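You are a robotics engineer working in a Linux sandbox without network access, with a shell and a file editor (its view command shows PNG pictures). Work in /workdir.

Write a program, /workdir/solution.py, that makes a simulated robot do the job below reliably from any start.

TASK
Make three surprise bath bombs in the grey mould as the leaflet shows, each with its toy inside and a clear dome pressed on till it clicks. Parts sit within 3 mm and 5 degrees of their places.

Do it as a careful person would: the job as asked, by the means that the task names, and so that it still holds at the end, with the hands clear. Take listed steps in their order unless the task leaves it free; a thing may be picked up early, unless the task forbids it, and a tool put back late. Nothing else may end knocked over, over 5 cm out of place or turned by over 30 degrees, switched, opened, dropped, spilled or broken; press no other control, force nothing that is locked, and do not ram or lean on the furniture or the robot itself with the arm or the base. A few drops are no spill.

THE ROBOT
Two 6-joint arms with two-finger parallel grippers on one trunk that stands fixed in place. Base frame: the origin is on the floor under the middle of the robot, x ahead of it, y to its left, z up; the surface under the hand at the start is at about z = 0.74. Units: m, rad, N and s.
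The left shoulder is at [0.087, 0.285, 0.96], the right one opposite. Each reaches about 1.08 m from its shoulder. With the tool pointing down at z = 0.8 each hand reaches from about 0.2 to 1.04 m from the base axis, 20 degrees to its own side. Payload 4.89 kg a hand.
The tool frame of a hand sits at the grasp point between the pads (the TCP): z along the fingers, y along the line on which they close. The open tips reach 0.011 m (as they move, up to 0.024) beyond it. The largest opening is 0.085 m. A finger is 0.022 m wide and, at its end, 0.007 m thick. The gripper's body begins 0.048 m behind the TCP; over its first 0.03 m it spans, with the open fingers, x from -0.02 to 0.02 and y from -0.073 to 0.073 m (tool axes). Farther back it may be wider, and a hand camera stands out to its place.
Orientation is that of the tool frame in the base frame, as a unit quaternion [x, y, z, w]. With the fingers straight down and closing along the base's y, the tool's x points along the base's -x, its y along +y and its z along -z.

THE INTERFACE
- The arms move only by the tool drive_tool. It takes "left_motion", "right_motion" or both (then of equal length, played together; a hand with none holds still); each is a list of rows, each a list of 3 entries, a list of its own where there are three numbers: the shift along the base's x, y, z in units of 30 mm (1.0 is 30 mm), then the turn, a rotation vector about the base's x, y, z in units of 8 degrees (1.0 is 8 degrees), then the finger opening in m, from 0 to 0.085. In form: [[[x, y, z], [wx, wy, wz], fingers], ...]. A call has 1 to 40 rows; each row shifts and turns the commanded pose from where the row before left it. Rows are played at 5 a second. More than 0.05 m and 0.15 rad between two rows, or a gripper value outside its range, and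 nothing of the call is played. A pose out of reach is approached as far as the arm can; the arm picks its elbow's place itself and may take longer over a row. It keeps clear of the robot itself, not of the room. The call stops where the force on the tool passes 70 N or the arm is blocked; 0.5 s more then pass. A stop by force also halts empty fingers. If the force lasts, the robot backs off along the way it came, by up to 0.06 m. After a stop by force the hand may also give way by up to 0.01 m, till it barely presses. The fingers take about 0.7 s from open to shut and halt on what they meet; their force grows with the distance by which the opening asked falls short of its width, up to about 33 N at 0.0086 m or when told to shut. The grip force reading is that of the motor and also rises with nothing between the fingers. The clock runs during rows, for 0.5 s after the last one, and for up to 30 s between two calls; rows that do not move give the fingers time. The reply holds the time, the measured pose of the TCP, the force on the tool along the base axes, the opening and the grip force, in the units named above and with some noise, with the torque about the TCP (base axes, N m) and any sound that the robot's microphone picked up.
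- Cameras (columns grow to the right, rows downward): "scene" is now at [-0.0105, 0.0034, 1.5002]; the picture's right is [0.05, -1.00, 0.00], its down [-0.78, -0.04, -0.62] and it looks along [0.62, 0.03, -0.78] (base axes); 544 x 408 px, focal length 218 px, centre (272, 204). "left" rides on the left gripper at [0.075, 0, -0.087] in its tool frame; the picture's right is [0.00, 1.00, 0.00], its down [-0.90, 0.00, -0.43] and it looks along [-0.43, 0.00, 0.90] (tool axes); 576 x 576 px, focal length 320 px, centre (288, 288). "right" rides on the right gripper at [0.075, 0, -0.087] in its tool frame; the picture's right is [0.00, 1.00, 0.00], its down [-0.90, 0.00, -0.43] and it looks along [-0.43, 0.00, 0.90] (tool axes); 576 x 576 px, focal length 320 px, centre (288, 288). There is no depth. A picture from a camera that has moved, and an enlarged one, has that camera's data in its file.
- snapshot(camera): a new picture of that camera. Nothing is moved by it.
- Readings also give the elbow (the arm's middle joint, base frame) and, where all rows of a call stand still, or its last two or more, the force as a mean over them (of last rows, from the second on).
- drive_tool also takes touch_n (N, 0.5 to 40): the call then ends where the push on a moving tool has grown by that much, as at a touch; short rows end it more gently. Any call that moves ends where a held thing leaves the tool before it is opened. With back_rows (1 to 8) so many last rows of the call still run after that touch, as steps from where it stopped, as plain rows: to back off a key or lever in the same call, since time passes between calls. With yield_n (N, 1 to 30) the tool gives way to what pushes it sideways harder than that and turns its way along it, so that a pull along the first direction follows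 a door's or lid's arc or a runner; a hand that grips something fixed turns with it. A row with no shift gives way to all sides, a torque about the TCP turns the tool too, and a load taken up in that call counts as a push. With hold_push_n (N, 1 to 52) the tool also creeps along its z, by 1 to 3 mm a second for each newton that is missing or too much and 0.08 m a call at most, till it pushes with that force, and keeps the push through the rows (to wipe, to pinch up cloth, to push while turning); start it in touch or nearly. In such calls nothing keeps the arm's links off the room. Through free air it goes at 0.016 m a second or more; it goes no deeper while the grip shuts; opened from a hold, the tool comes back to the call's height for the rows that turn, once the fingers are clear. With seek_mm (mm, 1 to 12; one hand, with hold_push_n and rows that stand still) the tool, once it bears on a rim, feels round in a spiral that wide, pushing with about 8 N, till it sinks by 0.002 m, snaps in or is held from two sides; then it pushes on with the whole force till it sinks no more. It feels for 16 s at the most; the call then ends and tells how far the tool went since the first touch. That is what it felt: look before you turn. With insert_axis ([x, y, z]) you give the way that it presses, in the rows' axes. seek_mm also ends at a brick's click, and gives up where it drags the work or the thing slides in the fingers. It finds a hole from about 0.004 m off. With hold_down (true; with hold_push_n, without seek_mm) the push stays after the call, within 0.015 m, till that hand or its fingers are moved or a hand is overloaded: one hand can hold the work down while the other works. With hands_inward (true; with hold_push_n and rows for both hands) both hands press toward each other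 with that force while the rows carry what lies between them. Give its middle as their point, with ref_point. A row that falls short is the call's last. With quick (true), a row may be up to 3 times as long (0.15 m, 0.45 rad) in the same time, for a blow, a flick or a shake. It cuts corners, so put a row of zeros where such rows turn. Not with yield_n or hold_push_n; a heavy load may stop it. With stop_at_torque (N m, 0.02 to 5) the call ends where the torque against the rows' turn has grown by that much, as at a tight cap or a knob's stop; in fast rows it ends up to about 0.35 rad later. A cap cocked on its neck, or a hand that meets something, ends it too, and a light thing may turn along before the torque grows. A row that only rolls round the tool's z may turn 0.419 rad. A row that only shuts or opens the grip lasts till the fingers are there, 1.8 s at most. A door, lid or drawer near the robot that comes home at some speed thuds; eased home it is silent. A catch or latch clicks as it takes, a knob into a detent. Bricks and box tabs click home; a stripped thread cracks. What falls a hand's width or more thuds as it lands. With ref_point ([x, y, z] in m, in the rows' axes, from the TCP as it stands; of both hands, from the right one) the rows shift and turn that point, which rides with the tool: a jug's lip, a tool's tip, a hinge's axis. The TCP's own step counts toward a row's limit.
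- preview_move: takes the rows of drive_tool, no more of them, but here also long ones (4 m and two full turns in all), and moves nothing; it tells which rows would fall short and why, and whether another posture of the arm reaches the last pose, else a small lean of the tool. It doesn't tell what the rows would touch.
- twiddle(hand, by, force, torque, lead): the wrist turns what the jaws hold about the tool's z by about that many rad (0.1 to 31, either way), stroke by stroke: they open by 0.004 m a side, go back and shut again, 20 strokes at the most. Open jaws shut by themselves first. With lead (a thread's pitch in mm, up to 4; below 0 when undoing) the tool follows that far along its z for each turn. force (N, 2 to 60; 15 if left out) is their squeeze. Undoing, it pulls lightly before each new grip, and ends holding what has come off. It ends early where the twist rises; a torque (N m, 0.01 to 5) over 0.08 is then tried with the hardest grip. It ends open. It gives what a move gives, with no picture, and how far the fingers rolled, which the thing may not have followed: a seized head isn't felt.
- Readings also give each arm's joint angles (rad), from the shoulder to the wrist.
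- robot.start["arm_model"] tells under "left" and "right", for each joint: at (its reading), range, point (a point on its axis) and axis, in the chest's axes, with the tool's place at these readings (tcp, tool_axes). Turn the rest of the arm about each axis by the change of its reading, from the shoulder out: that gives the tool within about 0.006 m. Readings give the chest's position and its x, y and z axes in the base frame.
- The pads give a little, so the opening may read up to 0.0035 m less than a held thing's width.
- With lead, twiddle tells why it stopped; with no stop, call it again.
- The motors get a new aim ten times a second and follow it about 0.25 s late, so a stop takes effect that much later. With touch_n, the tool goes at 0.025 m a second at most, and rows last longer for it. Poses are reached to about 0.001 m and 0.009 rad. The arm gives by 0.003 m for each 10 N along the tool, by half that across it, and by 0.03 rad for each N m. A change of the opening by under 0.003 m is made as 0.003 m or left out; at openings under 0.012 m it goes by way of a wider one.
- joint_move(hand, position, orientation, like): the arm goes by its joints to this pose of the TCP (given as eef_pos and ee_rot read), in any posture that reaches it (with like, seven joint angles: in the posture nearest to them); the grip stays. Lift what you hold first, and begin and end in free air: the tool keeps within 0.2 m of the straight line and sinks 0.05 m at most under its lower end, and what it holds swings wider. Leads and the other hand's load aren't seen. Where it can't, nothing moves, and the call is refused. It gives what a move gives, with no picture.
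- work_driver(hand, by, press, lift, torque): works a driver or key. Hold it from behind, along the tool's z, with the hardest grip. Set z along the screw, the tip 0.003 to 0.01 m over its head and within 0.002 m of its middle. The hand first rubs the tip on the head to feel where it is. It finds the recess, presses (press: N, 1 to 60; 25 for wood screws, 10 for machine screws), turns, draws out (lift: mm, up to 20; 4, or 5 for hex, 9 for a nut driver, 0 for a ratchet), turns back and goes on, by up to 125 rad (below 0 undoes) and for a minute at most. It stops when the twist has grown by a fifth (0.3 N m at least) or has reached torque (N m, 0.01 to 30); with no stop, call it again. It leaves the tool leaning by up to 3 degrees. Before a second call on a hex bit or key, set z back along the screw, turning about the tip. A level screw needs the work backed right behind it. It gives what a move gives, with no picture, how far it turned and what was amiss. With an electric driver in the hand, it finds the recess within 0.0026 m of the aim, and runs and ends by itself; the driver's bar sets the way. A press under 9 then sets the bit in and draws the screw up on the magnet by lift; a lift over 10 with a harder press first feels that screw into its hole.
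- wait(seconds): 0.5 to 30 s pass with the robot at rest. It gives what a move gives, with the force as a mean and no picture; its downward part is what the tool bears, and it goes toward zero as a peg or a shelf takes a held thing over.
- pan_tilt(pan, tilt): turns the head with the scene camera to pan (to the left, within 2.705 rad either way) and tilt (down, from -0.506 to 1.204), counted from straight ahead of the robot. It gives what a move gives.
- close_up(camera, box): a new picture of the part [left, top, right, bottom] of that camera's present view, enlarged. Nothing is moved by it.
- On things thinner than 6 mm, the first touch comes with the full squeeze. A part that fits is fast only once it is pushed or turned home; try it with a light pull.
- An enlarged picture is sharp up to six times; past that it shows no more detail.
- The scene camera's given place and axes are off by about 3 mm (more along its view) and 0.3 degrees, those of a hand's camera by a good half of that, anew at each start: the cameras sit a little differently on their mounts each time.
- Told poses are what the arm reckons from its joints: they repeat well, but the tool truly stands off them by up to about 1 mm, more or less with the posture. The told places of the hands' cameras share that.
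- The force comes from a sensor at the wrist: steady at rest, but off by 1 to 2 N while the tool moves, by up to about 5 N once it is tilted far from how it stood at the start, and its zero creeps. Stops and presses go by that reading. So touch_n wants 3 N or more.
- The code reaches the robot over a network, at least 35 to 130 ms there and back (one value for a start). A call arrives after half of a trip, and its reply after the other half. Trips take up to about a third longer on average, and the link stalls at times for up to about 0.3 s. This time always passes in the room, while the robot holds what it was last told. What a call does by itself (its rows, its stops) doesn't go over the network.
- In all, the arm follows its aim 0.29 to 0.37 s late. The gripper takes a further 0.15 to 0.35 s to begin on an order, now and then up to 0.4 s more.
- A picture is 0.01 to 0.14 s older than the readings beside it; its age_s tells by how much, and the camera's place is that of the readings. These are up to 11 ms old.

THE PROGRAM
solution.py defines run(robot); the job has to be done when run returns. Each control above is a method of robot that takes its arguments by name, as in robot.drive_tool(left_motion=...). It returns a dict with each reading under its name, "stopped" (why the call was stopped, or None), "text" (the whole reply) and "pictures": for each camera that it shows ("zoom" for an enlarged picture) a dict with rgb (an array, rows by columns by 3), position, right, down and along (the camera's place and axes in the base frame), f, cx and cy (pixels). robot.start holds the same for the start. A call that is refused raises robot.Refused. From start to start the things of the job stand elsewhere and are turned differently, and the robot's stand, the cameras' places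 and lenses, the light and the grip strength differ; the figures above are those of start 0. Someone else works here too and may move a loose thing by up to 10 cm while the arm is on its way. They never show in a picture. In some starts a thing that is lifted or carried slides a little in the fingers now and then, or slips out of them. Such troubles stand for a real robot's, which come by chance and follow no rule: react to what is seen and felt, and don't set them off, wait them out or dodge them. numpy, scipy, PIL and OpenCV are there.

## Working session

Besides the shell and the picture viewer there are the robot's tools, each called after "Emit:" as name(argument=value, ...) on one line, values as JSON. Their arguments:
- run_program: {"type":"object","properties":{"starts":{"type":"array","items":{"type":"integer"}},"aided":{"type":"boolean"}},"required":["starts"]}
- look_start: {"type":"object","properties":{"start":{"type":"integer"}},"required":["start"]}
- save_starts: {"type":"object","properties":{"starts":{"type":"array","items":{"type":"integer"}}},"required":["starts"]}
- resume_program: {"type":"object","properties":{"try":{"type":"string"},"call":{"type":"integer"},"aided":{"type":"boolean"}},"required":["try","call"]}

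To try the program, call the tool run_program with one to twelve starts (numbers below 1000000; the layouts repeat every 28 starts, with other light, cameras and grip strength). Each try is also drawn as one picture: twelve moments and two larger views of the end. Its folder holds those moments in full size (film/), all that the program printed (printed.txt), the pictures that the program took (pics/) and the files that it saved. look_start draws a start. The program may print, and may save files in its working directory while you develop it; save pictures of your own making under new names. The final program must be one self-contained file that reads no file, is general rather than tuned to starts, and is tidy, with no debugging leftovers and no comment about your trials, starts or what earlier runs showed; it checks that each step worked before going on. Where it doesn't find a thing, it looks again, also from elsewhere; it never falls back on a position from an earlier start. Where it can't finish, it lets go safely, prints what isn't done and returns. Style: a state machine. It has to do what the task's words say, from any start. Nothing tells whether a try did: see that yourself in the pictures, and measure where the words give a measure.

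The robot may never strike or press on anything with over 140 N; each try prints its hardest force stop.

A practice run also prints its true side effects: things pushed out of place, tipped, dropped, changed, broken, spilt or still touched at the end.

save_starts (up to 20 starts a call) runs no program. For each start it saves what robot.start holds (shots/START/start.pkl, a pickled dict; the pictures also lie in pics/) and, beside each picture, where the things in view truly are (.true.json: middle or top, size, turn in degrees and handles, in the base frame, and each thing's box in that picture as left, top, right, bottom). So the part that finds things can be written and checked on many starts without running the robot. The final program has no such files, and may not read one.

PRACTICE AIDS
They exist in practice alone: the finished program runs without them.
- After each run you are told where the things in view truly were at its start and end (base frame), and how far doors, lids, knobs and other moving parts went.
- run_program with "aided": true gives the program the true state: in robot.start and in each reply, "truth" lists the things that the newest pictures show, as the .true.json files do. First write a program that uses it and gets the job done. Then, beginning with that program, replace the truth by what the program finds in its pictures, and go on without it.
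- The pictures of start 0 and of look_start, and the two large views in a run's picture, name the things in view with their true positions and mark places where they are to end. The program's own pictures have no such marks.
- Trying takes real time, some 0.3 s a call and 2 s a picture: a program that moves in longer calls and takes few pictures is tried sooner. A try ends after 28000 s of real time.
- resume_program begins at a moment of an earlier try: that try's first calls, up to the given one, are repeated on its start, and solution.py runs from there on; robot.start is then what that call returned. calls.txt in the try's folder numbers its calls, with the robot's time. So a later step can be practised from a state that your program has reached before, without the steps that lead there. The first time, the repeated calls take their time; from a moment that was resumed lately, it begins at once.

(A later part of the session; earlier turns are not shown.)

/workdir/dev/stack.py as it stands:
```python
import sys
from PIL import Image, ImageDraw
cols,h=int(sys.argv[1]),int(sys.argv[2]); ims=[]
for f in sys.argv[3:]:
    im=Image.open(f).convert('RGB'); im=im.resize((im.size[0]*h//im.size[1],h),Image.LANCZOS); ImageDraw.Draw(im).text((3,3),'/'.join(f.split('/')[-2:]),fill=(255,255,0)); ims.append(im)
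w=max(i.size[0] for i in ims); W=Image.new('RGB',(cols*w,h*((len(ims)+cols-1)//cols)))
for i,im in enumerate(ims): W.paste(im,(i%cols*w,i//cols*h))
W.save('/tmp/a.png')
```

Emit:
run_program(starts=[114,115,116,117,118,119,120,121,122,123], aided=true)

```text
start 114: the program ran to its end; ended at 853 s after 1030 calls; force stops 0; side effects: none; picture: runs/045_start114/film.png
truly, at the start (base frame, m): three cup mould middle [0.543, -0.018, 0.749], turned -84.0 degrees; lower shell middle [0.476, 0.187, 0.761], turned -90.0 degrees; tiny toy duck middle [0.625, -0.321, 0.752], turned 3.0 degrees; upper shell middle [0.578, 0.29, 0.759], turned 122.0 degrees; lower shell middle [0.534, 0.373, 0.761], turned 38.0 degrees; upper shell middle [0.561, 0.184, 0.759], turned -172.0 degrees; lower shell middle [0.495, 0.294, 0.761], turned -76.0 degrees; upper shell middle [0.426, 0.128, 0.752], turned -42.0 degrees; mould dome middle [0.526, -0.207, 0.773], turned 95.0 degrees; mould dome middle [0.554, -0.406, 0.773], turned -86.0 degrees; leaflet middle [0.732, -0.01, 0.873], turned -90.0 degrees; measuring jug middle [0.715, -0.425, 0.812], turned -90.0 degrees; kitchen scale tare button middle [0.667, 0.39, 0.759], slid to -0.0 (shut 0.0, open 0.002); shell board middle [0.498, 0.286, 0.744], turned -90.0 degrees; lamp head middle [0.954, -0.43, 1.025], turned to 0.2 degrees (shut 0.0, open 45.0); toy and dome board middle [0.508, -0.321, 0.744], turned -86.0 degrees
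truly, at the end (base frame, m): three cup mould middle [0.543, -0.018, 0.749], turned -84.0 degrees; lower shell middle [0.54, 0.063, 0.761], turned -97.0 degrees; tiny toy duck middle [0.535, 0.065, 0.77], turned -111.0 degrees; upper shell middle [0.454, 0.03, 0.752], turned -22.0 degrees; lower shell middle [0.549, -0.018, 0.761], turned 0.0 degrees; tiny toy fish middle [0.549, -0.017, 0.77], turned -115.0 degrees; upper shell middle [0.561, 0.184, 0.759], turned -172.0 degrees; lower shell middle [0.557, -0.096, 0.761], turned -115.0 degrees; upper shell middle [0.426, 0.128, 0.752], turned -42.0 degrees; mould dome middle [0.526, -0.207, 0.773], turned 95.0 degrees; mould dome middle [0.466, -0.305, 0.773], turned 165.0 degrees; mould dome middle [0.554, -0.406, 0.773], turned -86.0 degrees; toy and dome board middle [0.508, -0.321, 0.744], turned -86.0 degrees; shell board middle [0.498, 0.286, 0.744], turned -90.0 degrees; measuring jug middle [0.715, -0.425, 0.812], turned -90.0 degrees; kitchen scale tare button middle [0.667, 0.39, 0.759], slid to -0.0 (shut 0.0, open 0.002)
truly, parts that move: kitchen scale tare button slides from 0 (shut) to 2 (open) mm: -0 at the start, -0 to -0 on the way, -0 at the end; lamp head turns from 0 (shut) to 45 (open) degrees: 0.2 at the start, 0.2 to 0.2 on the way, 0.2 at the end
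323 duck: DROP at [553.  88. 845.]
642 white upper shell: DROP at [541.  61. 837.]
656 white upper shell: what was seen is not the part
673 white upper shell: what was seen is not the part
753 white upper shell: no place to set it down
753 white upper shell: no place to set it down
753 white upper shell: no place to set it down
753 white upper shell: no place to set it down
753 white upper shell: no place to set it down
753 white upper shell: no place to set it down
753 white upper shell: no place to set it down
753 white upper shell: no place to set it down
753 white upper shell: no place to set it down
753 white upper shell: no place to set it down
753 white upper shell: no place to set it down
853 Not done: white upper shell, yellow upper shell, purple upper shell, dome for the pink cup, dome for the blue cup, dome for the green cup
853 VERDICT duck 6.3mm +3+0 | BAD [('T', (np.float64(6.270290987363097), 770, 0, -27.0, 'duck')), ('U', None), ('D', None)] | fish 0.4mm -1+0 | BAD [('U', None), ('D', None)] | frog 1.0mm +0+0 | BAD [('U', None), ('D', None)]

start 115: the program ran to its end; ended at 1182 s after 568 calls; force stops 0; side effects: none; picture: runs/045_start115/film.png
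truly, at the start (base frame, m): three cup mould middle [0.629, -0.038, 0.749], turned -90.0 degrees; lower shell middle [0.567, 0.164, 0.761], turned -92.0 degrees; tiny toy duck middle [0.561, -0.415, 0.758], turned 27.0 degrees; upper shell middle [0.707, 0.25, 0.759], turned -126.0 degrees; lower shell middle [0.557, 0.317, 0.761], turned -101.0 degrees; tiny toy fish middle [0.5, -0.458, 0.748], turned 144.0 degrees; upper shell middle [0.665, 0.154, 0.759], turned 75.0 degrees; lower shell middle [0.57, 0.249, 0.761], turned -92.0 degrees; tiny toy frog middle [0.711, -0.441, 0.758], turned 113.0 degrees; upper shell middle [0.663, 0.331, 0.759], turned -92.0 degrees; mould dome middle [0.537, -0.29, 0.773], turned -41.0 degrees; mould dome middle [0.677, -0.36, 0.773], turned 58.0 degrees; mould dome middle [0.669, -0.245, 0.773], turned 172.0 degrees; shell board middle [0.615, 0.247, 0.744], turned -92.0 degrees; kitchen scale tare button middle [0.767, 0.34, 0.759], slid to -0.0 (shut 0.0, open 0.002); leaflet middle [0.832, -0.06, 0.873], turned -90.0 degrees
truly, at the end (base frame, m): three cup mould middle [0.629, -0.038, 0.749], turned -90.0 degrees; lower shell middle [0.636, 0.043, 0.761], turned 131.0 degrees; upper shell middle [0.637, 0.042, 0.783], turned -59.0 degrees; lower shell middle [0.636, -0.037, 0.761], turned -86.0 degrees; tiny toy fish middle [0.634, -0.039, 0.771], turned 56.0 degrees; upper shell middle [0.665, 0.154, 0.759], turned 75.0 degrees; lower shell middle [0.634, -0.117, 0.761], turned -123.0 degrees; upper shell middle [0.634, -0.118, 0.783], turned -123.0 degrees; mould dome middle [0.635, -0.118, 0.777], turned -17.0 degrees; mould dome middle [0.677, -0.36, 0.773], turned 58.0 degrees; mould dome middle [0.636,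 0.042, 0.777], turned -164.0 degrees; toy and dome board middle [0.616, -0.364, 0.744], turned -89.0 degrees; shell board middle [0.615, 0.247, 0.744], turned -92.0 degrees
truly, parts that move: kitchen scale tare button slides from 0 (shut) to 2 (open) mm: -0 at the start, -0 to -0 on the way, -0 at the end; mould lid turns from 0 (shut) to 172 (open) degrees: -0 at the start, -0 to -0 on the way, -0 at the end
77 pink lower shell: DROP at [665.  34. 847.]
221 blue lower shell: DROP at [642.  15. 846.]
363 duck: DROP at [ 598. -215.  845.]
546 fish: DROP at [636. -37. 845.]
572 fish: a finger met something
597 fish: a finger met something
622 fish: a finger met something
646 fish: a finger met something
671 fish: a finger met something
701 fish: a finger met something
827 white upper shell: DROP at [665.  34. 837.]
842 white upper shell: what was seen is not the part
857 white upper shell: what was seen is not the part
1182 Not done: fish, yellow upper shell, dome for the blue cup
1182 VERDICT duck 3.2mm +3+0 | BAD [('T', (np.float64(3.162277660046173), 770, 0, -27.0, 'duck'))] | fish 1.4mm +176+0 | BAD [('T', (np.float64(1.41421356237976), 771, 99, 146.0, 'fish')), ('U', None), ('D', None)] | frog 1.0mm -1+0

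start 116: the program ran to its end; ended at 975 s after 498 calls; force stops 0; side effects: none; picture: runs/045_start116/film.png
truly, at the start (base frame, m): three cup mould middle [0.657, -0.004, 0.749], turned 119.0 degrees; lower shell middle [0.625, 0.2, 0.761], turned -90.0 degrees; tiny toy duck middle [0.731, -0.186, 0.758], turned -117.0 degrees; upper shell middle [0.763, 0.271, 0.759], turned 35.0 degrees; lower shell middle [0.59, 0.382, 0.761], turned 62.0 degrees; tiny toy fish middle [0.645, -0.253, 0.758], turned -2.0 degrees; upper shell middle [0.715, 0.2, 0.759], turned -90.0 degrees; lower shell middle [0.674, 0.293, 0.761], turned 67.0 degrees; tiny toy frog middle [0.566, -0.217, 0.758], turned 116.0 degrees; upper shell middle [0.703, 0.378, 0.759], turned 148.0 degrees; mould dome middle [0.539, -0.286, 0.768], turned -105.0 degrees; mould dome middle [0.752, -0.316, 0.773], turned -91.0 degrees; mould dome middle [0.702, -0.391, 0.773], turned -91.0 degrees; shell board middle [0.67, 0.285, 0.744], turned -90.0 degrees; kitchen scale tare button middle [0.817, 0.39, 0.759], slid to -0.0 (shut 0.0, open 0.002); toy and dome board middle [0.664, -0.303, 0.744], turned -91.0 degrees
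truly, at the end (base frame, m): three cup mould middle [0.657, -0.004, 0.749], turned 119.0 degrees; lower shell middle [0.691, -0.078, 0.761], turned -109.0 degrees; upper shell middle [0.691, -0.077, 0.783], turned 1.0 degrees; lower shell middle [0.652, -0.008, 0.761], turned 14.0 degrees; upper shell middle [0.653, -0.008, 0.783], turned 147.0 degrees; lower shell middle [0.613, 0.063, 0.761], turned 55.0 degrees; upper shell middle [0.614, 0.063, 0.783], turned 93.0 degrees; mould dome middle [0.691, -0.077, 0.777], turned -117.0 degrees; mould dome middle [0.614, 0.063, 0.777], turned -23.0 degrees; toy and dome board middle [0.664, -0.303, 0.744], turned -91.0 degrees; shell board middle [0.67, 0.285, 0.744], turned -90.0 degrees
truly, parts that move: kitchen scale tare button slides from 0 (shut) to 2 (open) mm: -0 at the start, -0 to -0 on the way, -0 at the end
210 duck: it has been moved
389 frog: DROP at [596. -29. 845.]
564 yellow upper shell: DROP at [677. -23. 836.]
727 purple upper shell: DROP at [648.  88. 838.]
975 All three bath bombs are made.
975 VERDICT duck 1.5mm +0-2 | fish 2.9mm -6+0 | BAD [('T', (np.float64(2.898461182878399), 770, 0, -36.0, 'fish'))] | frog 1.0mm -2+0

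start 117: the program ran to its end; ended at 1074 s after 508 calls; force stops 0; side effects: none; picture: runs/045_start117/film.png
truly, at the start (base frame, m): three cup mould middle [0.664, 0.051, 0.749], turned -123.0 degrees; lower shell middle [0.584, 0.248, 0.761], turned -96.0 degrees; tiny toy duck middle [0.557, -0.192, 0.758], turned 164.0 degrees; upper shell middle [0.732, 0.35, 0.759], turned 61.0 degrees; lower shell middle [0.603, 0.417, 0.761], turned -88.0 degrees; tiny toy fish middle [0.619, -0.264, 0.758], turned 4.0 degrees; upper shell middle [0.699, 0.25, 0.759], turned -88.0 degrees; lower shell middle [0.587, 0.346, 0.761], turned -146.0 degrees; tiny toy frog middle [0.65, -0.356, 0.758], turned -75.0 degrees; upper shell middle [0.693, 0.42, 0.759], turned -88.0 degrees; mould dome middle [0.638, -0.17, 0.773], turned -45.0 degrees; mould dome middle [0.694, -0.263, 0.773], turned -87.0 degrees; mould dome middle [0.735, -0.342, 0.773], turned 62.0 degrees; toy and dome board middle [0.654, -0.265, 0.744], turned -87.0 degrees; shell board middle [0.651, 0.334, 0.744], turned -88.0 degrees; leaflet middle [0.882, 0.04, 0.873], turned -90.0 degrees
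truly, at the end (base frame, m): three cup mould middle [0.664, 0.051, 0.749], turned -123.0 degrees; lower shell middle [0.714, 0.115, 0.761], turned -123.0 degrees; tiny toy duck middle [0.715, 0.114, 0.768], turned 139.0 degrees; upper shell middle [0.732, 0.35, 0.759], turned 61.0 degrees; lower shell middle [0.669, 0.048, 0.761], turned 156.0 degrees; upper shell middle [0.669, 0.048, 0.783], turned -108.0 degrees; lower shell middle [0.625, -0.02, 0.761], turned 176.0 degrees; upper shell middle [0.625, -0.02, 0.783], turned -137.0 degrees; mould dome middle [0.638, -0.17, 0.773], turned -45.0 degrees; mould dome middle [0.625, -0.019, 0.777], turned -69.0 degrees; mould dome middle [0.669, 0.048, 0.777], turned 100.0 degrees; shell board middle [0.651, 0.334, 0.744], turned -88.0 degrees; toy and dome board middle [0.654, -0.265, 0.744], turned -87.0 degrees
truly, parts that move: kitchen scale tare button slides from 0 (shut) to 2 (open) mm: -0 at the start, -0 to -0 on the way, -0 at the end
134 blue lower shell: DROP at [694.  55. 847.]
226 green lower shell: DROP at [651. -37. 848.]
265 green lower shell: DROP at [626. -20. 847.]
321 duck: DROP at [714. 115. 844.]
352 duck: a finger met something
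380 duck: a finger met something
407 duck: a finger met something
434 duck: a finger met something
460 duck: a finger met something
486 duck: a finger met something
580 frog: DROP at [652.  -7. 845.]
718 yellow upper shell: DROP at [669.  47. 836.]
752 yellow upper shell: the fish is not in its place
1074 Not done: duck, white upper shell, dome for the pink cup
1074 VERDICT duck 2.5mm -68+0 | BAD [('T', (np.float64(2.53512766485138), 768, 92, -98.0, 'duck')), ('U', None), ('D', None)] | fish 1.0mm +0+0 | frog 1.6mm -1+0

start 118: the program ran to its end; ended at 1203 s after 582 calls; force stops 0; side effects: none; picture: runs/045_start118/film.png
truly, at the start (base frame, m): three cup mould middle [0.64, 0.09, 0.749], turned -90.0 degrees; lower shell middle [0.531, 0.304, 0.761], turned 117.0 degrees; tiny toy duck middle [0.645, -0.055, 0.752], turned 90.0 degrees; upper shell middle [0.665, 0.385, 0.759], turned -90.0 degrees; lower shell middle [0.511, 0.486, 0.758], turned 70.0 degrees; tiny toy fish middle [0.561, -0.097, 0.758], turned 4.0 degrees; upper shell middle [0.676, 0.256, 0.759], turned -173.0 degrees; lower shell middle [0.525, 0.217, 0.754], turned 143.0 degrees; tiny toy frog middle [0.738, -0.28, 0.749], turned 102.0 degrees; upper shell middle [0.612, 0.451, 0.759], turned -106.0 degrees; mould dome middle [0.67, -0.152, 0.773], turned 55.0 degrees; mould dome middle [0.542, -0.157, 0.773], turned 179.0 degrees; mould dome middle [0.65, -0.299, 0.773], turned -89.0 degrees; toy and dome board middle [0.609, -0.212, 0.744], turned -89.0 degrees; shell board middle [0.62, 0.385, 0.744], turned -90.0 degrees; leaflet middle [0.832, 0.09, 0.873], turned -90.0 degrees
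truly, at the end (base frame, m): three cup mould middle [0.64, 0.09, 0.749], turned -90.0 degrees; lower shell middle [0.646, 0.171, 0.761], turned 103.0 degrees; upper shell middle [0.645, 0.171, 0.783], turned -121.0 degrees; lower shell middle [0.646, 0.091, 0.761], turned 51.0 degrees; upper shell middle [0.645, 0.091, 0.783], turned -85.0 degrees; lower shell middle [0.646, 0.011, 0.761], turned 128.0 degrees; upper shell middle [0.646, 0.012, 0.783], turned -145.0 degrees; mould dome middle [0.644, -0.058, 0.765], turned -45.0 degrees; mould dome middle [0.646, 0.17, 0.777], turned -161.0 degrees; shell board middle [0.62, 0.385, 0.744], turned -90.0 degrees; toy and dome board middle [0.609, -0.212, 0.744], turned -89.0 degrees
truly, parts that move: kitchen scale tare button slides from 0 (shut) to 2 (open) mm: -0 at the start, -0 to -0 on the way, -0 at the end
273 duck: DROP at [593.  74. 845.]
292 duck: it has been moved
419 fish: DROP at [569. -87. 845.]
522 frog: the grip missed
552 frog: the grip missed
581 frog: the grip missed
793 yellow upper shell: DROP at [674. 117. 837.]
873 purple upper shell: DROP at [630. 311. 838.]
1080 dome for the green cup: DROP at [ 671. -136.  845.]
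1137 dome for the green cup: not found
1194 dome for the green cup: not found
1202 Not done: dome for the green cup
1202 VERDICT duck 0.0mm +1+0 | fish 1.0mm +1+2 | frog 1.0mm +1+0 | BAD [('D', None)]

start 119: the program ran to its end; ended at 955 s after 437 calls; force stops 0; side effects: none; picture: runs/045_start119/film.png
truly, at the start (base frame, m): three cup mould middle [0.673, -0.053, 0.749], turned 82.0 degrees; lower shell middle [0.576, 0.15, 0.761], turned -103.0 degrees; tiny toy duck middle [0.587, -0.361, 0.758], turned 134.0 degrees; upper shell middle [0.683, 0.22, 0.759], turned -19.0 degrees; lower shell middle [0.625, 0.32, 0.761], turned -90.0 degrees; tiny toy fish middle [0.603, -0.308, 0.758], turned 10.0 degrees; upper shell middle [0.715, 0.15, 0.759], turned -90.0 degrees; lower shell middle [0.592, 0.232, 0.761], turned 167.0 degrees; tiny toy frog middle [0.561, -0.284, 0.758], turned 114.0 degrees; upper shell middle [0.727, 0.306, 0.759], turned -144.0 degrees; mould dome middle [0.676, -0.243, 0.773], turned -39.0 degrees; mould dome middle [0.672, -0.341, 0.773], turned -51.0 degrees; mould dome middle [0.707, -0.444, 0.773], turned -171.0 degrees; shell board middle [0.67, 0.235, 0.744], turned -90.0 degrees; kitchen scale tare button middle [0.817, 0.34, 0.759], slid to -0.0 (shut 0.0, open 0.002); toy and dome board middle [0.656, -0.354, 0.744], turned -92.0 degrees
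truly, at the end (base frame, m): three cup mould middle [0.673, -0.052, 0.749], turned 82.0 degrees; lower shell middle [0.655, -0.131, 0.761], turned -128.0 degrees; upper shell middle [0.655, -0.131, 0.783], turned -55.0 degrees; lower shell middle [0.667, -0.052, 0.761], turned -138.0 degrees; upper shell middle [0.667, -0.052, 0.783], turned -98.0 degrees; lower shell middle [0.678, 0.028, 0.761], turned 143.0 degrees; upper shell middle [0.678, 0.027, 0.783], turned -166.0 degrees; mould dome middle [0.667, -0.052, 0.777], turned -18.0 degrees; mould dome middle [0.739, -0.081, 0.766], turned -108.0 degrees; mould dome middle [0.863, -0.343, 0.765], turned -150.0 degrees; toy and dome board middle [0.656, -0.354, 0.744], turned -92.0 degrees
truly, parts that move: kitchen scale tare button slides from 0 (shut) to 2 (open) mm: -0 at the start, -0 to -0 on the way, -0 at the end
127 blue lower shell: DROP at [653. 163. 847.]
313 fish: DROP at [ 622. -242.  846.]
497 yellow upper shell: DROP at [715. 150. 823.]
624 dome for the pink cup: DROP at [ 698. -324.  846.]
673 dome for the pink cup: not found
728 dome for the pink cup: not found
819 dome for the green cup: DROP at [698. -47. 845.]
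881 dome for the green cup: not found
946 dome for the green cup: not found
955 Not done: dome for the pink cup, dome for the green cup
955 VERDICT duck 2.0mm -1+0 | BAD [('D', None)] | fish 1.6mm -2+0 | frog 0.8mm +0+0 | BAD [('D', None)]

start 120: the program ran to its end; ended at 818 s after 408 calls; force stops 0; side effects: none; picture: runs/045_start120/film.png
truly, at the start (base frame, m): three cup mould middle [0.527, 0.053, 0.749], turned -98.0 degrees; lower shell middle [0.51, 0.266, 0.761], turned -94.0 degrees; tiny toy duck middle [0.457, -0.343, 0.75], turned 69.0 degrees; upper shell middle [0.585, 0.349, 0.759], turned -30.0 degrees; lower shell middle [0.503, 0.433, 0.761], turned -180.0 degrees; tiny toy fish middle [0.479, -0.234, 0.758], turned 138.0 degrees; upper shell middle [0.6, 0.259, 0.759], turned -94.0 degrees; lower shell middle [0.516, 0.351, 0.761], turned -94.0 degrees; tiny toy frog middle [0.455, -0.121, 0.75], turned -99.0 degrees; upper shell middle [0.583, 0.431, 0.759], turned 111.0 degrees; mould dome middle [0.525, -0.142, 0.773], turned -11.0 degrees; mould dome middle [0.61, -0.255, 0.773], turned -90.0 degrees; mould dome middle [0.594, -0.337, 0.773], turned -177.0 degrees; leaflet middle [0.782, 0.04, 0.873], turned -90.0 degrees; toy and dome board middle [0.57, -0.255, 0.744], turned -90.0 degrees; shell board middle [0.561, 0.347, 0.744], turned -94.0 degrees
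truly, at the end (base frame, m): three cup mould middle [0.526, 0.053, 0.749], turned -98.0 degrees; lower shell middle [0.544, 0.132, 0.761], turned -118.0 degrees; upper shell middle [0.544, 0.131, 0.783], turned -54.0 degrees; lower shell middle [0.532, 0.052, 0.761], turned 127.0 degrees; upper shell middle [0.532, 0.051, 0.783], turned 94.0 degrees; lower shell middle [0.521, -0.027, 0.761], turned -147.0 degrees; upper shell middle [0.521, -0.027, 0.783], turned 57.0 degrees; mould dome middle [0.532, 0.052, 0.777], turned 23.0 degrees; mould dome middle [0.544, 0.131, 0.777], turned -69.0 degrees; mould dome middle [0.521, -0.027, 0.777], turned -153.0 degrees; shell board middle [0.561, 0.347, 0.744], turned -94.0 degrees; toy and dome board middle [0.57, -0.255, 0.744], turned -90.0 degrees; measuring jug middle [0.765, -0.375, 0.812], turned -90.0 degrees
truly, parts that move: kitchen scale tare button slides from 0 (shut) to 2 (open) mm: -0 at the start, -0 to -0 on the way, -0 at the end
438 yellow upper shell: it has been moved
468 yellow upper shell: DROP at [553.  91. 837.]
818 All three bath bombs are made.
818 VERDICT duck 2.0mm -1+0 | fish 1.5mm -1+0 | frog 0.2mm +0+0

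start 121: the program ran to its end; ended at 1193 s after 615 calls; force stops 0; side effects: none; picture: runs/045_start121/film.png
truly, at the start (base frame, m): three cup mould middle [0.566, -0.113, 0.749], turned 105.0 degrees; lower shell middle [0.54, 0.079, 0.761], turned 5.0 degrees; tiny toy duck middle [0.507, -0.273, 0.75], turned -2.0 degrees; upper shell middle [0.648, 0.177, 0.759], turned -90.0 degrees; lower shell middle [0.598, 0.259, 0.761], turned 11.0 degrees; tiny toy fish middle [0.539, -0.504, 0.758], turned 130.0 degrees; upper shell middle [0.724, 0.191, 0.759], turned 1.0 degrees; lower shell middle [0.571, 0.166, 0.761], turned 138.0 degrees; tiny toy frog middle [0.69, -0.251, 0.75], turned -44.0 degrees; upper shell middle [0.689, 0.057, 0.759], turned 90.0 degrees; mould dome middle [0.66, -0.317, 0.773], turned -90.0 degrees; mould dome middle [0.66, -0.405, 0.773], turned -90.0 degrees; mould dome middle [0.547, -0.377, 0.773], turned 133.0 degrees; toy and dome board middle [0.62, -0.405, 0.744], turned -90.0 degrees; shell board middle [0.62, 0.185, 0.744], turned -90.0 degrees; kitchen scale tare button middle [0.767, 0.29, 0.759], slid to -0.0 (shut 0.0, open 0.002)
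truly, at the end (base frame, m): three cup mould middle [0.566, -0.113, 0.749], turned 105.0 degrees; lower shell middle [0.581, -0.191, 0.761], turned -25.0 degrees; upper shell middle [0.581, -0.191, 0.783], turned -54.0 degrees; lower shell middle [0.559, -0.114, 0.761], turned 12.0 degrees; upper shell middle [0.56, -0.114, 0.783], turned -40.0 degrees; lower shell middle [0.541, -0.036, 0.761], turned 135.0 degrees; upper shell middle [0.541, -0.037, 0.783], turned 75.0 degrees; mould dome middle [0.539, -0.037, 0.777], turned -18.0 degrees; mould dome middle [0.56, -0.114, 0.777], turned -7.0 degrees; mould dome middle [0.581, -0.191, 0.777], turned 128.0 degrees; toy and dome board middle [0.62, -0.405, 0.744], turned -90.0 degrees
truly, parts that move: kitchen scale tare button slides from 0 (shut) to 2 (open) mm: -0 at the start, -0 to -0 on the way, -0 at the end
124 blue lower shell: DROP at [595. 170. 847.]
214 green lower shell: DROP at [540. -36. 847.]
433 frog: DROP at [548.  -8. 845.]
514 frog: it slipped out
603 white upper shell: DROP at [ 581. -191.  838.]
682 white upper shell: the duck is not in its place
859 purple upper shell: DROP at [639.  13. 836.]
889 purple upper shell: it slipped out
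1025 dome for the blue cup: DROP at [ 660. -405.  831.]
1121 dome for the green cup: DROP at [ 633. -234.  845.]
1193 All three bath bombs are made.
1193 VERDICT duck 0.8mm +0+0 | fish 0.5mm +0+0 | frog 2.0mm +1+0

start 122: the program ran to its end; ended at 1070 s after 511 calls; force stops 0; side effects: none; picture: runs/045_start122/film.png
truly, at the start (base frame, m): three cup mould middle [0.625, -0.081, 0.749], turned 90.0 degrees; lower shell middle [0.575, 0.15, 0.761], turned -90.0 degrees; tiny toy duck middle [0.599, -0.377, 0.758], turned 139.0 degrees; upper shell middle [0.663, 0.172, 0.759], turned 176.0 degrees; lower shell middle [0.521, 0.334, 0.761], turned -48.0 degrees; tiny toy fish middle [0.562, -0.334, 0.758], turned 73.0 degrees; upper shell middle [0.664, 0.091, 0.757], turned -126.0 degrees; lower shell middle [0.563, 0.219, 0.761], turned 163.0 degrees; tiny toy frog middle [0.552, -0.398, 0.758], turned -166.0 degrees; upper shell middle [0.665, 0.32, 0.759], turned -90.0 degrees; mould dome middle [0.66, -0.267, 0.773], turned -90.0 degrees; mould dome middle [0.66, -0.355, 0.773], turned -90.0 degrees; mould dome middle [0.668, -0.456, 0.773], turned -58.0 degrees; toy and dome board middle [0.62, -0.355, 0.744], turned -90.0 degrees; shell board middle [0.62, 0.235, 0.744], turned -90.0 degrees; measuring jug middle [0.815, -0.475, 0.812], turned -90.0 degrees
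truly, at the end (base frame, m): three cup mould middle [0.625, -0.081, 0.749], turned 90.0 degrees; lower shell middle [0.619, -0.161, 0.761], turned -165.0 degrees; upper shell middle [0.619, -0.16, 0.783], turned 166.0 degrees; lower shell middle [0.619, -0.082, 0.761], turned -41.0 degrees; upper shell middle [0.619, -0.082, 0.783], turned -97.0 degrees; lower shell middle [0.619, -0.001, 0.761], turned -178.0 degrees; upper shell middle [0.619, -0.001, 0.783], turned -75.0 degrees; mould dome middle [0.619, -0.081, 0.777], turned -62.0 degrees; mould dome middle [0.619, -0.001, 0.777], turned -45.0 degrees; mould dome middle [0.619, -0.161, 0.777], turned -14.0 degrees; toy and dome board middle [0.62, -0.355, 0.744], turned -90.0 degrees; shell board middle [0.62, 0.235, 0.744], turned -90.0 degrees
truly, parts that move: kitchen scale tare button slides from 0 (shut) to 2 (open) mm: -0 at the start, -0 to -0 on the way, -0 at the end
81 pink lower shell: DROP at [616. -40. 847.]
121 pink lower shell: it slipped out
207 blue lower shell: DROP at [560. 196. 848.]
222 blue lower shell: what was seen is not the part
240 blue lower shell: what was seen is not the part
528 fish: it slipped out
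569 fish: DROP at [620. -81. 845.]
824 purple upper shell: DROP at [649.  54. 837.]
1070 All three bath bombs are made.
1070 VERDICT duck 0.0mm +0+0 | fish 0.0mm +0+2 | frog 1.0mm +0+0

start 123: the program ran to its end; ended at 1405 s after 642 calls; force stops 0; side effects: none; picture: runs/045_start123/film.png
truly, at the start (base frame, m): three cup mould middle [0.714, -0.009, 0.749], turned -91.0 degrees; lower shell middle [0.593, 0.196, 0.761], turned 79.0 degrees; tiny toy duck middle [0.589, -0.405, 0.758], turned -57.0 degrees; upper shell middle [0.741, 0.276, 0.759], turned -30.0 degrees; lower shell middle [0.625, 0.37, 0.761], turned -90.0 degrees; tiny toy fish middle [0.781, -0.262, 0.75], turned -69.0 degrees; upper shell middle [0.694, 0.182, 0.759], turned 8.0 degrees; lower shell middle [0.574, 0.278, 0.761], turned -69.0 degrees; tiny toy frog middle [0.586, -0.14, 0.75], turned -175.0 degrees; upper shell middle [0.715, 0.37, 0.759], turned -90.0 degrees; mould dome middle [0.656, -0.187, 0.773], turned -6.0 degrees; mould dome middle [0.71, -0.305, 0.773], turned -90.0 degrees; mould dome middle [0.606, -0.328, 0.773], turned -177.0 degrees; shell board middle [0.67, 0.285, 0.744], turned -90.0 degrees; kitchen scale tare button middle [0.817, 0.39, 0.759], slid to -0.0 (shut 0.0, open 0.002); toy and dome board middle [0.67, -0.305, 0.744], turned -90.0 degrees
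truly, at the end (base frame, m): three cup mould middle [0.714, -0.009, 0.749], turned -91.0 degrees; lower shell middle [0.721, 0.071, 0.761], turned 80.0 degrees; tiny toy duck middle [0.715, 0.071, 0.77], turned -100.0 degrees; upper shell middle [0.767, 0.084, 0.765], turned -44.0 degrees; lower shell middle [0.719, -0.008, 0.761], turned -121.0 degrees; upper shell middle [0.719, -0.008, 0.783], turned 14.0 degrees; lower shell middle [0.718, -0.089, 0.761], turned -105.0 degrees; upper shell middle [0.718, -0.089, 0.783], turned 70.0 degrees; mould dome middle [0.656, -0.187, 0.773], turned -6.0 degrees; mould dome middle [0.718, -0.089, 0.777], turned -51.0 degrees; mould dome middle [0.774, -0.075, 0.776], turned -87.0 degrees; toy and dome board middle [0.67, -0.305, 0.744], turned -90.0 degrees; shell board middle [0.67, 0.285, 0.744], turned -90.0 degrees
truly, parts that move: kitchen scale tare button slides from 0 (shut) to 2 (open) mm: -0 at the start, -0 to -0 on the way, -0 at the end
78 pink lower shell: DROP at [658. 139. 847.]
168 blue lower shell: it slipped out
321 fish: DROP at [ 725. -100.  846.]
366 fish: it slipped out
452 fish: it slipped out
538 frog: DROP at [702. -80. 845.]
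566 frog: the grip missed
717 white upper shell: DROP at [748.  62. 837.]
731 white upper shell: what was seen is not the part
749 white upper shell: what was seen is not the part
794 white upper shell: what was seen is not the part
840 white upper shell: what was seen is not the part
903 white upper shell: the hand was held up
905 white upper shell: the hand was held up
931 yellow upper shell: it slipped out
1008 purple upper shell: it slipped out
1166 dome for the blue cup: DROP at [732. -27. 845.]
1223 dome for the blue cup: not found
1277 dome for the blue cup: not found
1326 dome for the green cup: it does not sit right
1405 Not done: white upper shell, dome for the pink cup, dome for the blue cup
1405 VERDICT duck 6.4mm +21+0 | BAD [('T', (np.float64(6.396346989064665), 770, 0, -9.0, 'duck')), ('U', None), ('D', None)] | fish 1.1mm +0+0 | BAD [('D', None)] | frog 1.9mm +0+0
```

```bash
cd /workdir; for s in 118 119 123; do grep -A3 "dome.*DROP" runs/045_start$s/log.txt | cut -c1-100 | head -3; ls runs/045_start$s/pics | grep png | tail -32 | tr '\n' ' ' | sed 's/.png//g; s/_right/r/g; s/_zoom/z/g'; echo; done; ls runs/045_start118/pics | grep -v -e png | tail -3
```

```text
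1080 #543 PRINT dome for the green cup: DROP at [ 671. -136.  845.]
1080 #543 RECOVER dome for the green cup w 59.6
1080 #543 LOCATE dome for the green cup w 59.6
545z 554z 556z 559r 560z 567r 568z 577r 578z 586z 588z 591r 592z 601r 604r 606r 608r 610r 612r 614r 616r 618r 620r 623r 625r 627r 629r 631r 633r 635r 637r 639_scene 
 624 #316 PRINT dome for the pink cup: DROP at [ 698. -324.  846.]
 624 #316 RECOVER dome for the pink cup w 59.6
 624 #316 LOCATE dome for the pink cup w 59.6
401r 403z 405z 408r 409z 416r 417z 426r 427z 435z 437z 441r 442z 451r 453r 455r 458r 460r 462r 464r 466r 468r 470r 473r 475r 477r 479r 481r 483r 485r 488r 490_scene 
1166 #542 PRINT dome for the blue cup: DROP at [732. -27. 845.]
1166 #542 RECOVER dome for the blue cup w 60.1
1166 #542 LOCATE dome for the blue cup w 60.1
608r 610r 613r 615r 617r 619r 621r 623r 625r 627r 629r 631r 633r 636r 638r 640z 642z 645r 646z 653r 654z 662r 663z 665z 667z 670r 671z 679r 680z 688r 689z 702_scene 
635_right.json
637_right.json
639_scene.json
```

```bash
cd /workdir; python3 dev/stack.py 4 380 runs/045_start118/pics/60{1,4,8}_right.png runs/045_start119/pics/45{1,8}_right.png runs/045_start123/pics/6{08,13}_right.png runs/045_start119/pics/$(ls runs/045_start119/pics | grep right.png | awk -F_ '$1>335 && $1<380' | sed -n 3p)
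```

```text
(no output)
```

View /tmp/a.png

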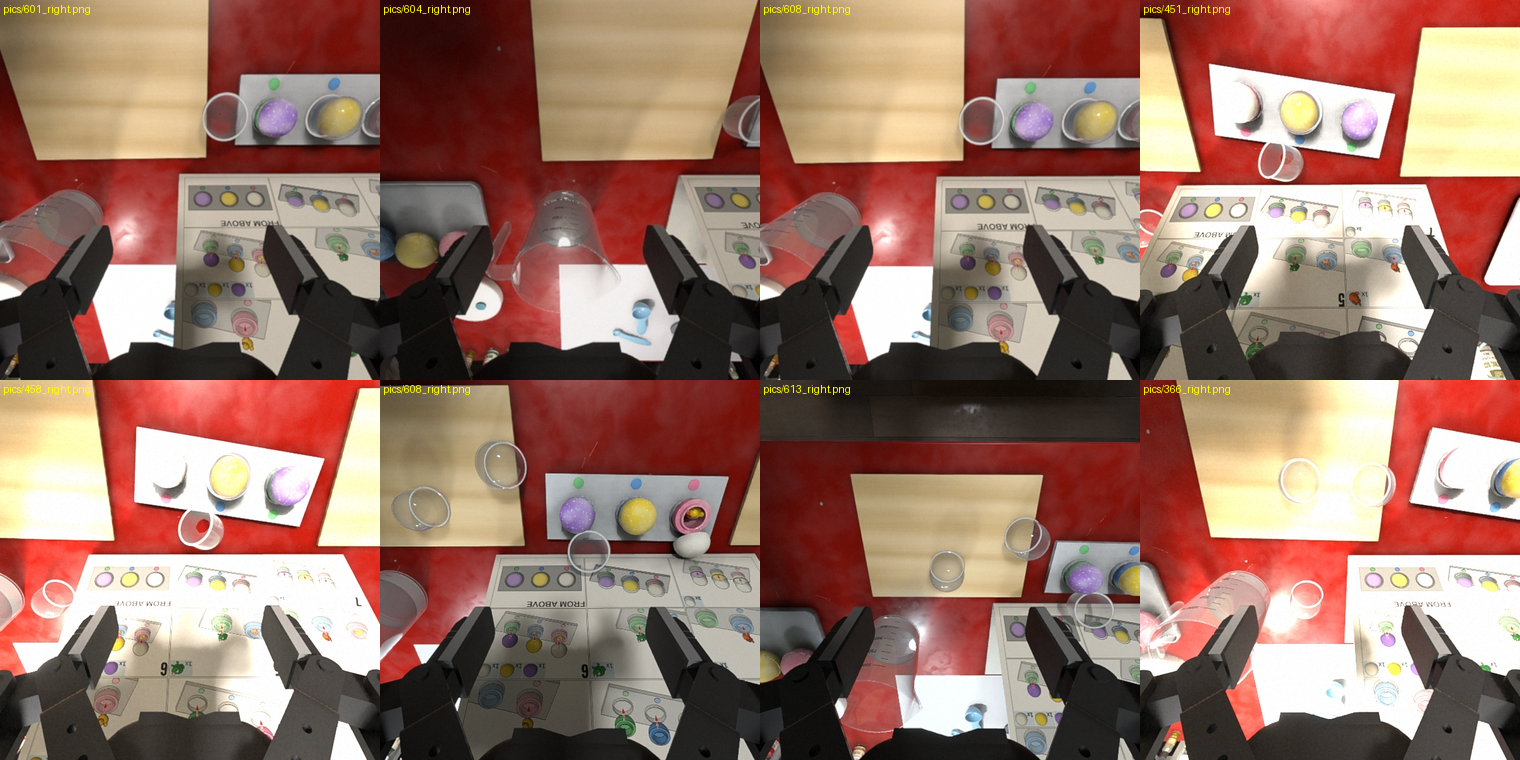

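```bash
cd /workdir; grep -A30 "white upper shell: DROP" runs/045_start114/log.txt | grep -v RECOVER | cut -c1-150 | head -24; echo; grep -A60 "white upper shell: DROP" runs/045_start123/log.txt | grep -v -e RECOVER -e "SEARCH" | cut -c1-190 | head -32; echo; grep -A22 "blue lower shell: DROP" runs/045_start122/log.txt | grep -e fit -e PRINT | cut -c1-150|head -6
```

```text
 642 #317 PRINT white upper shell: DROP at [541.  61. 837.]
 642 #317 LOCATE white upper shell w 53.2
 642 #317 SEARCH white upper shell w 53.2
 656 #324    fit f087 Round [513.8  82.6 739.6] t27.1 y0.9 s0.45 err [ 88.5 -50.8  -1.7] true t0 y-42.0
 656 #324 PRINT white upper shell: what was seen is not the part
 656 #324 LOCATE white upper shell w 85.2
 656 #324 SEARCH white upper shell w 85.2
 673 #330    fit f088 Round [ 544.  -117.7  734.8] t89.2 y4.0 s0.49 err [ -77.1 -156.   -17. ] true t180 y7.0
 673 #330 PRINT white upper shell: what was seen is not the part
 673 #330 LOCATE white upper shell w 85.2
 673 #330 SEARCH white upper shell w 85.2
 688 #336    fit f089 Round [615.4  26.8 763.8] t179.6 y119.6 s0.82 err [ 0.5 -1.3 -0.2] true t180 y7.0
 688 #336 APPROACH white upper shell w 85.2
 695 #340    fit f090 Round [615.1  27.1 763.8] t179.6 y119.9 s0.89 err [ 0.2 -0.9 -0.2] true t180 y7.0
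 695 #340 GRASP white upper shell w 85.2
 695 #340    tool [615.   27.2 774.6] lean 0 roll 23 open 60 width 48 room 0.0 turning
 707 #345 PUT_DOWN white upper shell w 47.6
 715 #348    drive [453.8  29.5 779.9] F [0.4, -0.6, -0.1] w 47.2  
 717 #349    drive [453.5  29.5 775. ] F [0.5, -0.8, 0.1] w 47.2 stopped in row 10 (left hand): the force on the tool changed by as much as was asked;
 721 #351 LOCATE white upper shell w 60.8
 729 #356    fit f091 Round [453.   29.4 764.2] t179.5 y107.1 s0.81 err [ 0.1 -1.7  0.2] true t180 y-23.0
 729 #356 APPROACH white upper shell w 85.2
 741 #360    fit f092 Round [453.6  29.3 764.2] t179.5 y105.7 s0.82 err [ 0.7 -1.7  0.2] true t180 y-23.0
 741 #360 GRASP white upper shell w 85.2

 717 #350 PRINT white upper shell: DROP at [748.  62. 837.]
 717 #350 LOCATE white upper shell w 53.3
 731 #357    fit f083 Round [698.7  96.7 737. ] t30.7 y-11.3 s0.48 err [-70.5   7.  -17.7] true t44 y-44.0
 731 #357 PRINT white upper shell: what was seen is not the part
 731 #357 LOCATE white upper shell w 85.3
 749 #363    fit f084 Round [ 685.9 -110.9  741.7] t18.0 y-16.2 s0.43 err [ -77.8 -193.4  -11.9] true t44 y-44.0
 749 #363 PRINT white upper shell: what was seen is not the part
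 749 #363 LOCATE white upper shell w 85.3
 794 #379    fit f085 Round [804.8 182.2 760.8] t85.7 y2.5 s0.33 err [32.5 87.5 -3.3] true t44 y-44.0
 794 #379 PRINT white upper shell: what was seen is not the part
 794 #379 LOCATE white upper shell w 85.3
 840 #395    fit f086 Round [683.7  24.5 748.7] t27.2 y1.5 s0.36 err [-78.4 -61.9  -5.6] true t44 y-44.0
 840 #395 PRINT white upper shell: what was seen is not the part
 840 #395 LOCATE white upper shell w 85.3
 903 #415 PRINT white upper shell: the hand was held up
 903 #415 LOCATE white upper shell w 85.3
 905 #417 PRINT white upper shell: the hand was held up
 905 #417 LOCATE yellow upper shell w 85.3
 914 #421    fit f087 Round [693.5 181.3 747.4] t0.2 y-2.0 s0.97 err [-0.5 -0.7  0.4] true t0 y8.0
 914 #421 APPROACH yellow upper shell w 85.3
 917 #425    fit f088 Round [693.4 181.5 747.5] t0.0 y-2.0 s0.95 err [-0.6 -0.5  0.5] true t0 y8.0
 917 #425 GRASP yellow upper shell w 85.3
 917 #425    tool [693.4 181.5 771.2] lean 0 roll 7 open 62 width 48 room 0.0 
 929 #430 AIM yellow upper shell w 47.3
 931 #431    drive [696.  173.3 837.9] F [0.0, -0.6, 0.3] w 43.7 stopped in row 5 (left hand): the held thing left the tool; the commanded pose is now the measured one 
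 931 #431 PRINT yellow upper shell: it slipped out
 931 #431 LOCATE yellow upper shell w 43.7
 945 #438    fit f089 Round [692.4 177.7 747.4] t0.4 y-1.0 s0.96 err [-0.6 -0.2  0.4] true t0 y14.0
 945 #438 APPROACH yellow upper shell w 85.3
 949 #442    fit f090 Round [692.4 177.9 747.5] t0.0 y-1.0 s0.93 err [-0.6 -0.1  0.5] true t0 y14.0
 949 #442 GRASP yellow upper shell w 85.3
 949 #442    tool [692.4 177.9 771.2] lean 0 roll -6 open 62 width 48 room 0.0 

 207 #96 PRINT blue lower shell: DROP at [560. 196. 848.]
 222 #103    fit f022 Round [557.6 229.4 794.4] t157.5 y71.8 s0.51 err [-0.5  5.  -5.3] true t15 y-58.0
 222 #103 PRINT blue lower shell: what was seen is not the part
 240 #109    fit f023 Round [559.6 218.  770. ] t16.5 y4.4 s0.47 err [ 2.3 -0.9 -3.8] true t15 y-58.0
 240 #109 PRINT blue lower shell: what was seen is not the part
 264 #117    fit f024 Round [550.7 217.4 782. ] t138.2 y-40.9 s0.68 err [-4.3 -1.3 10.7] true t0 y164.0
```

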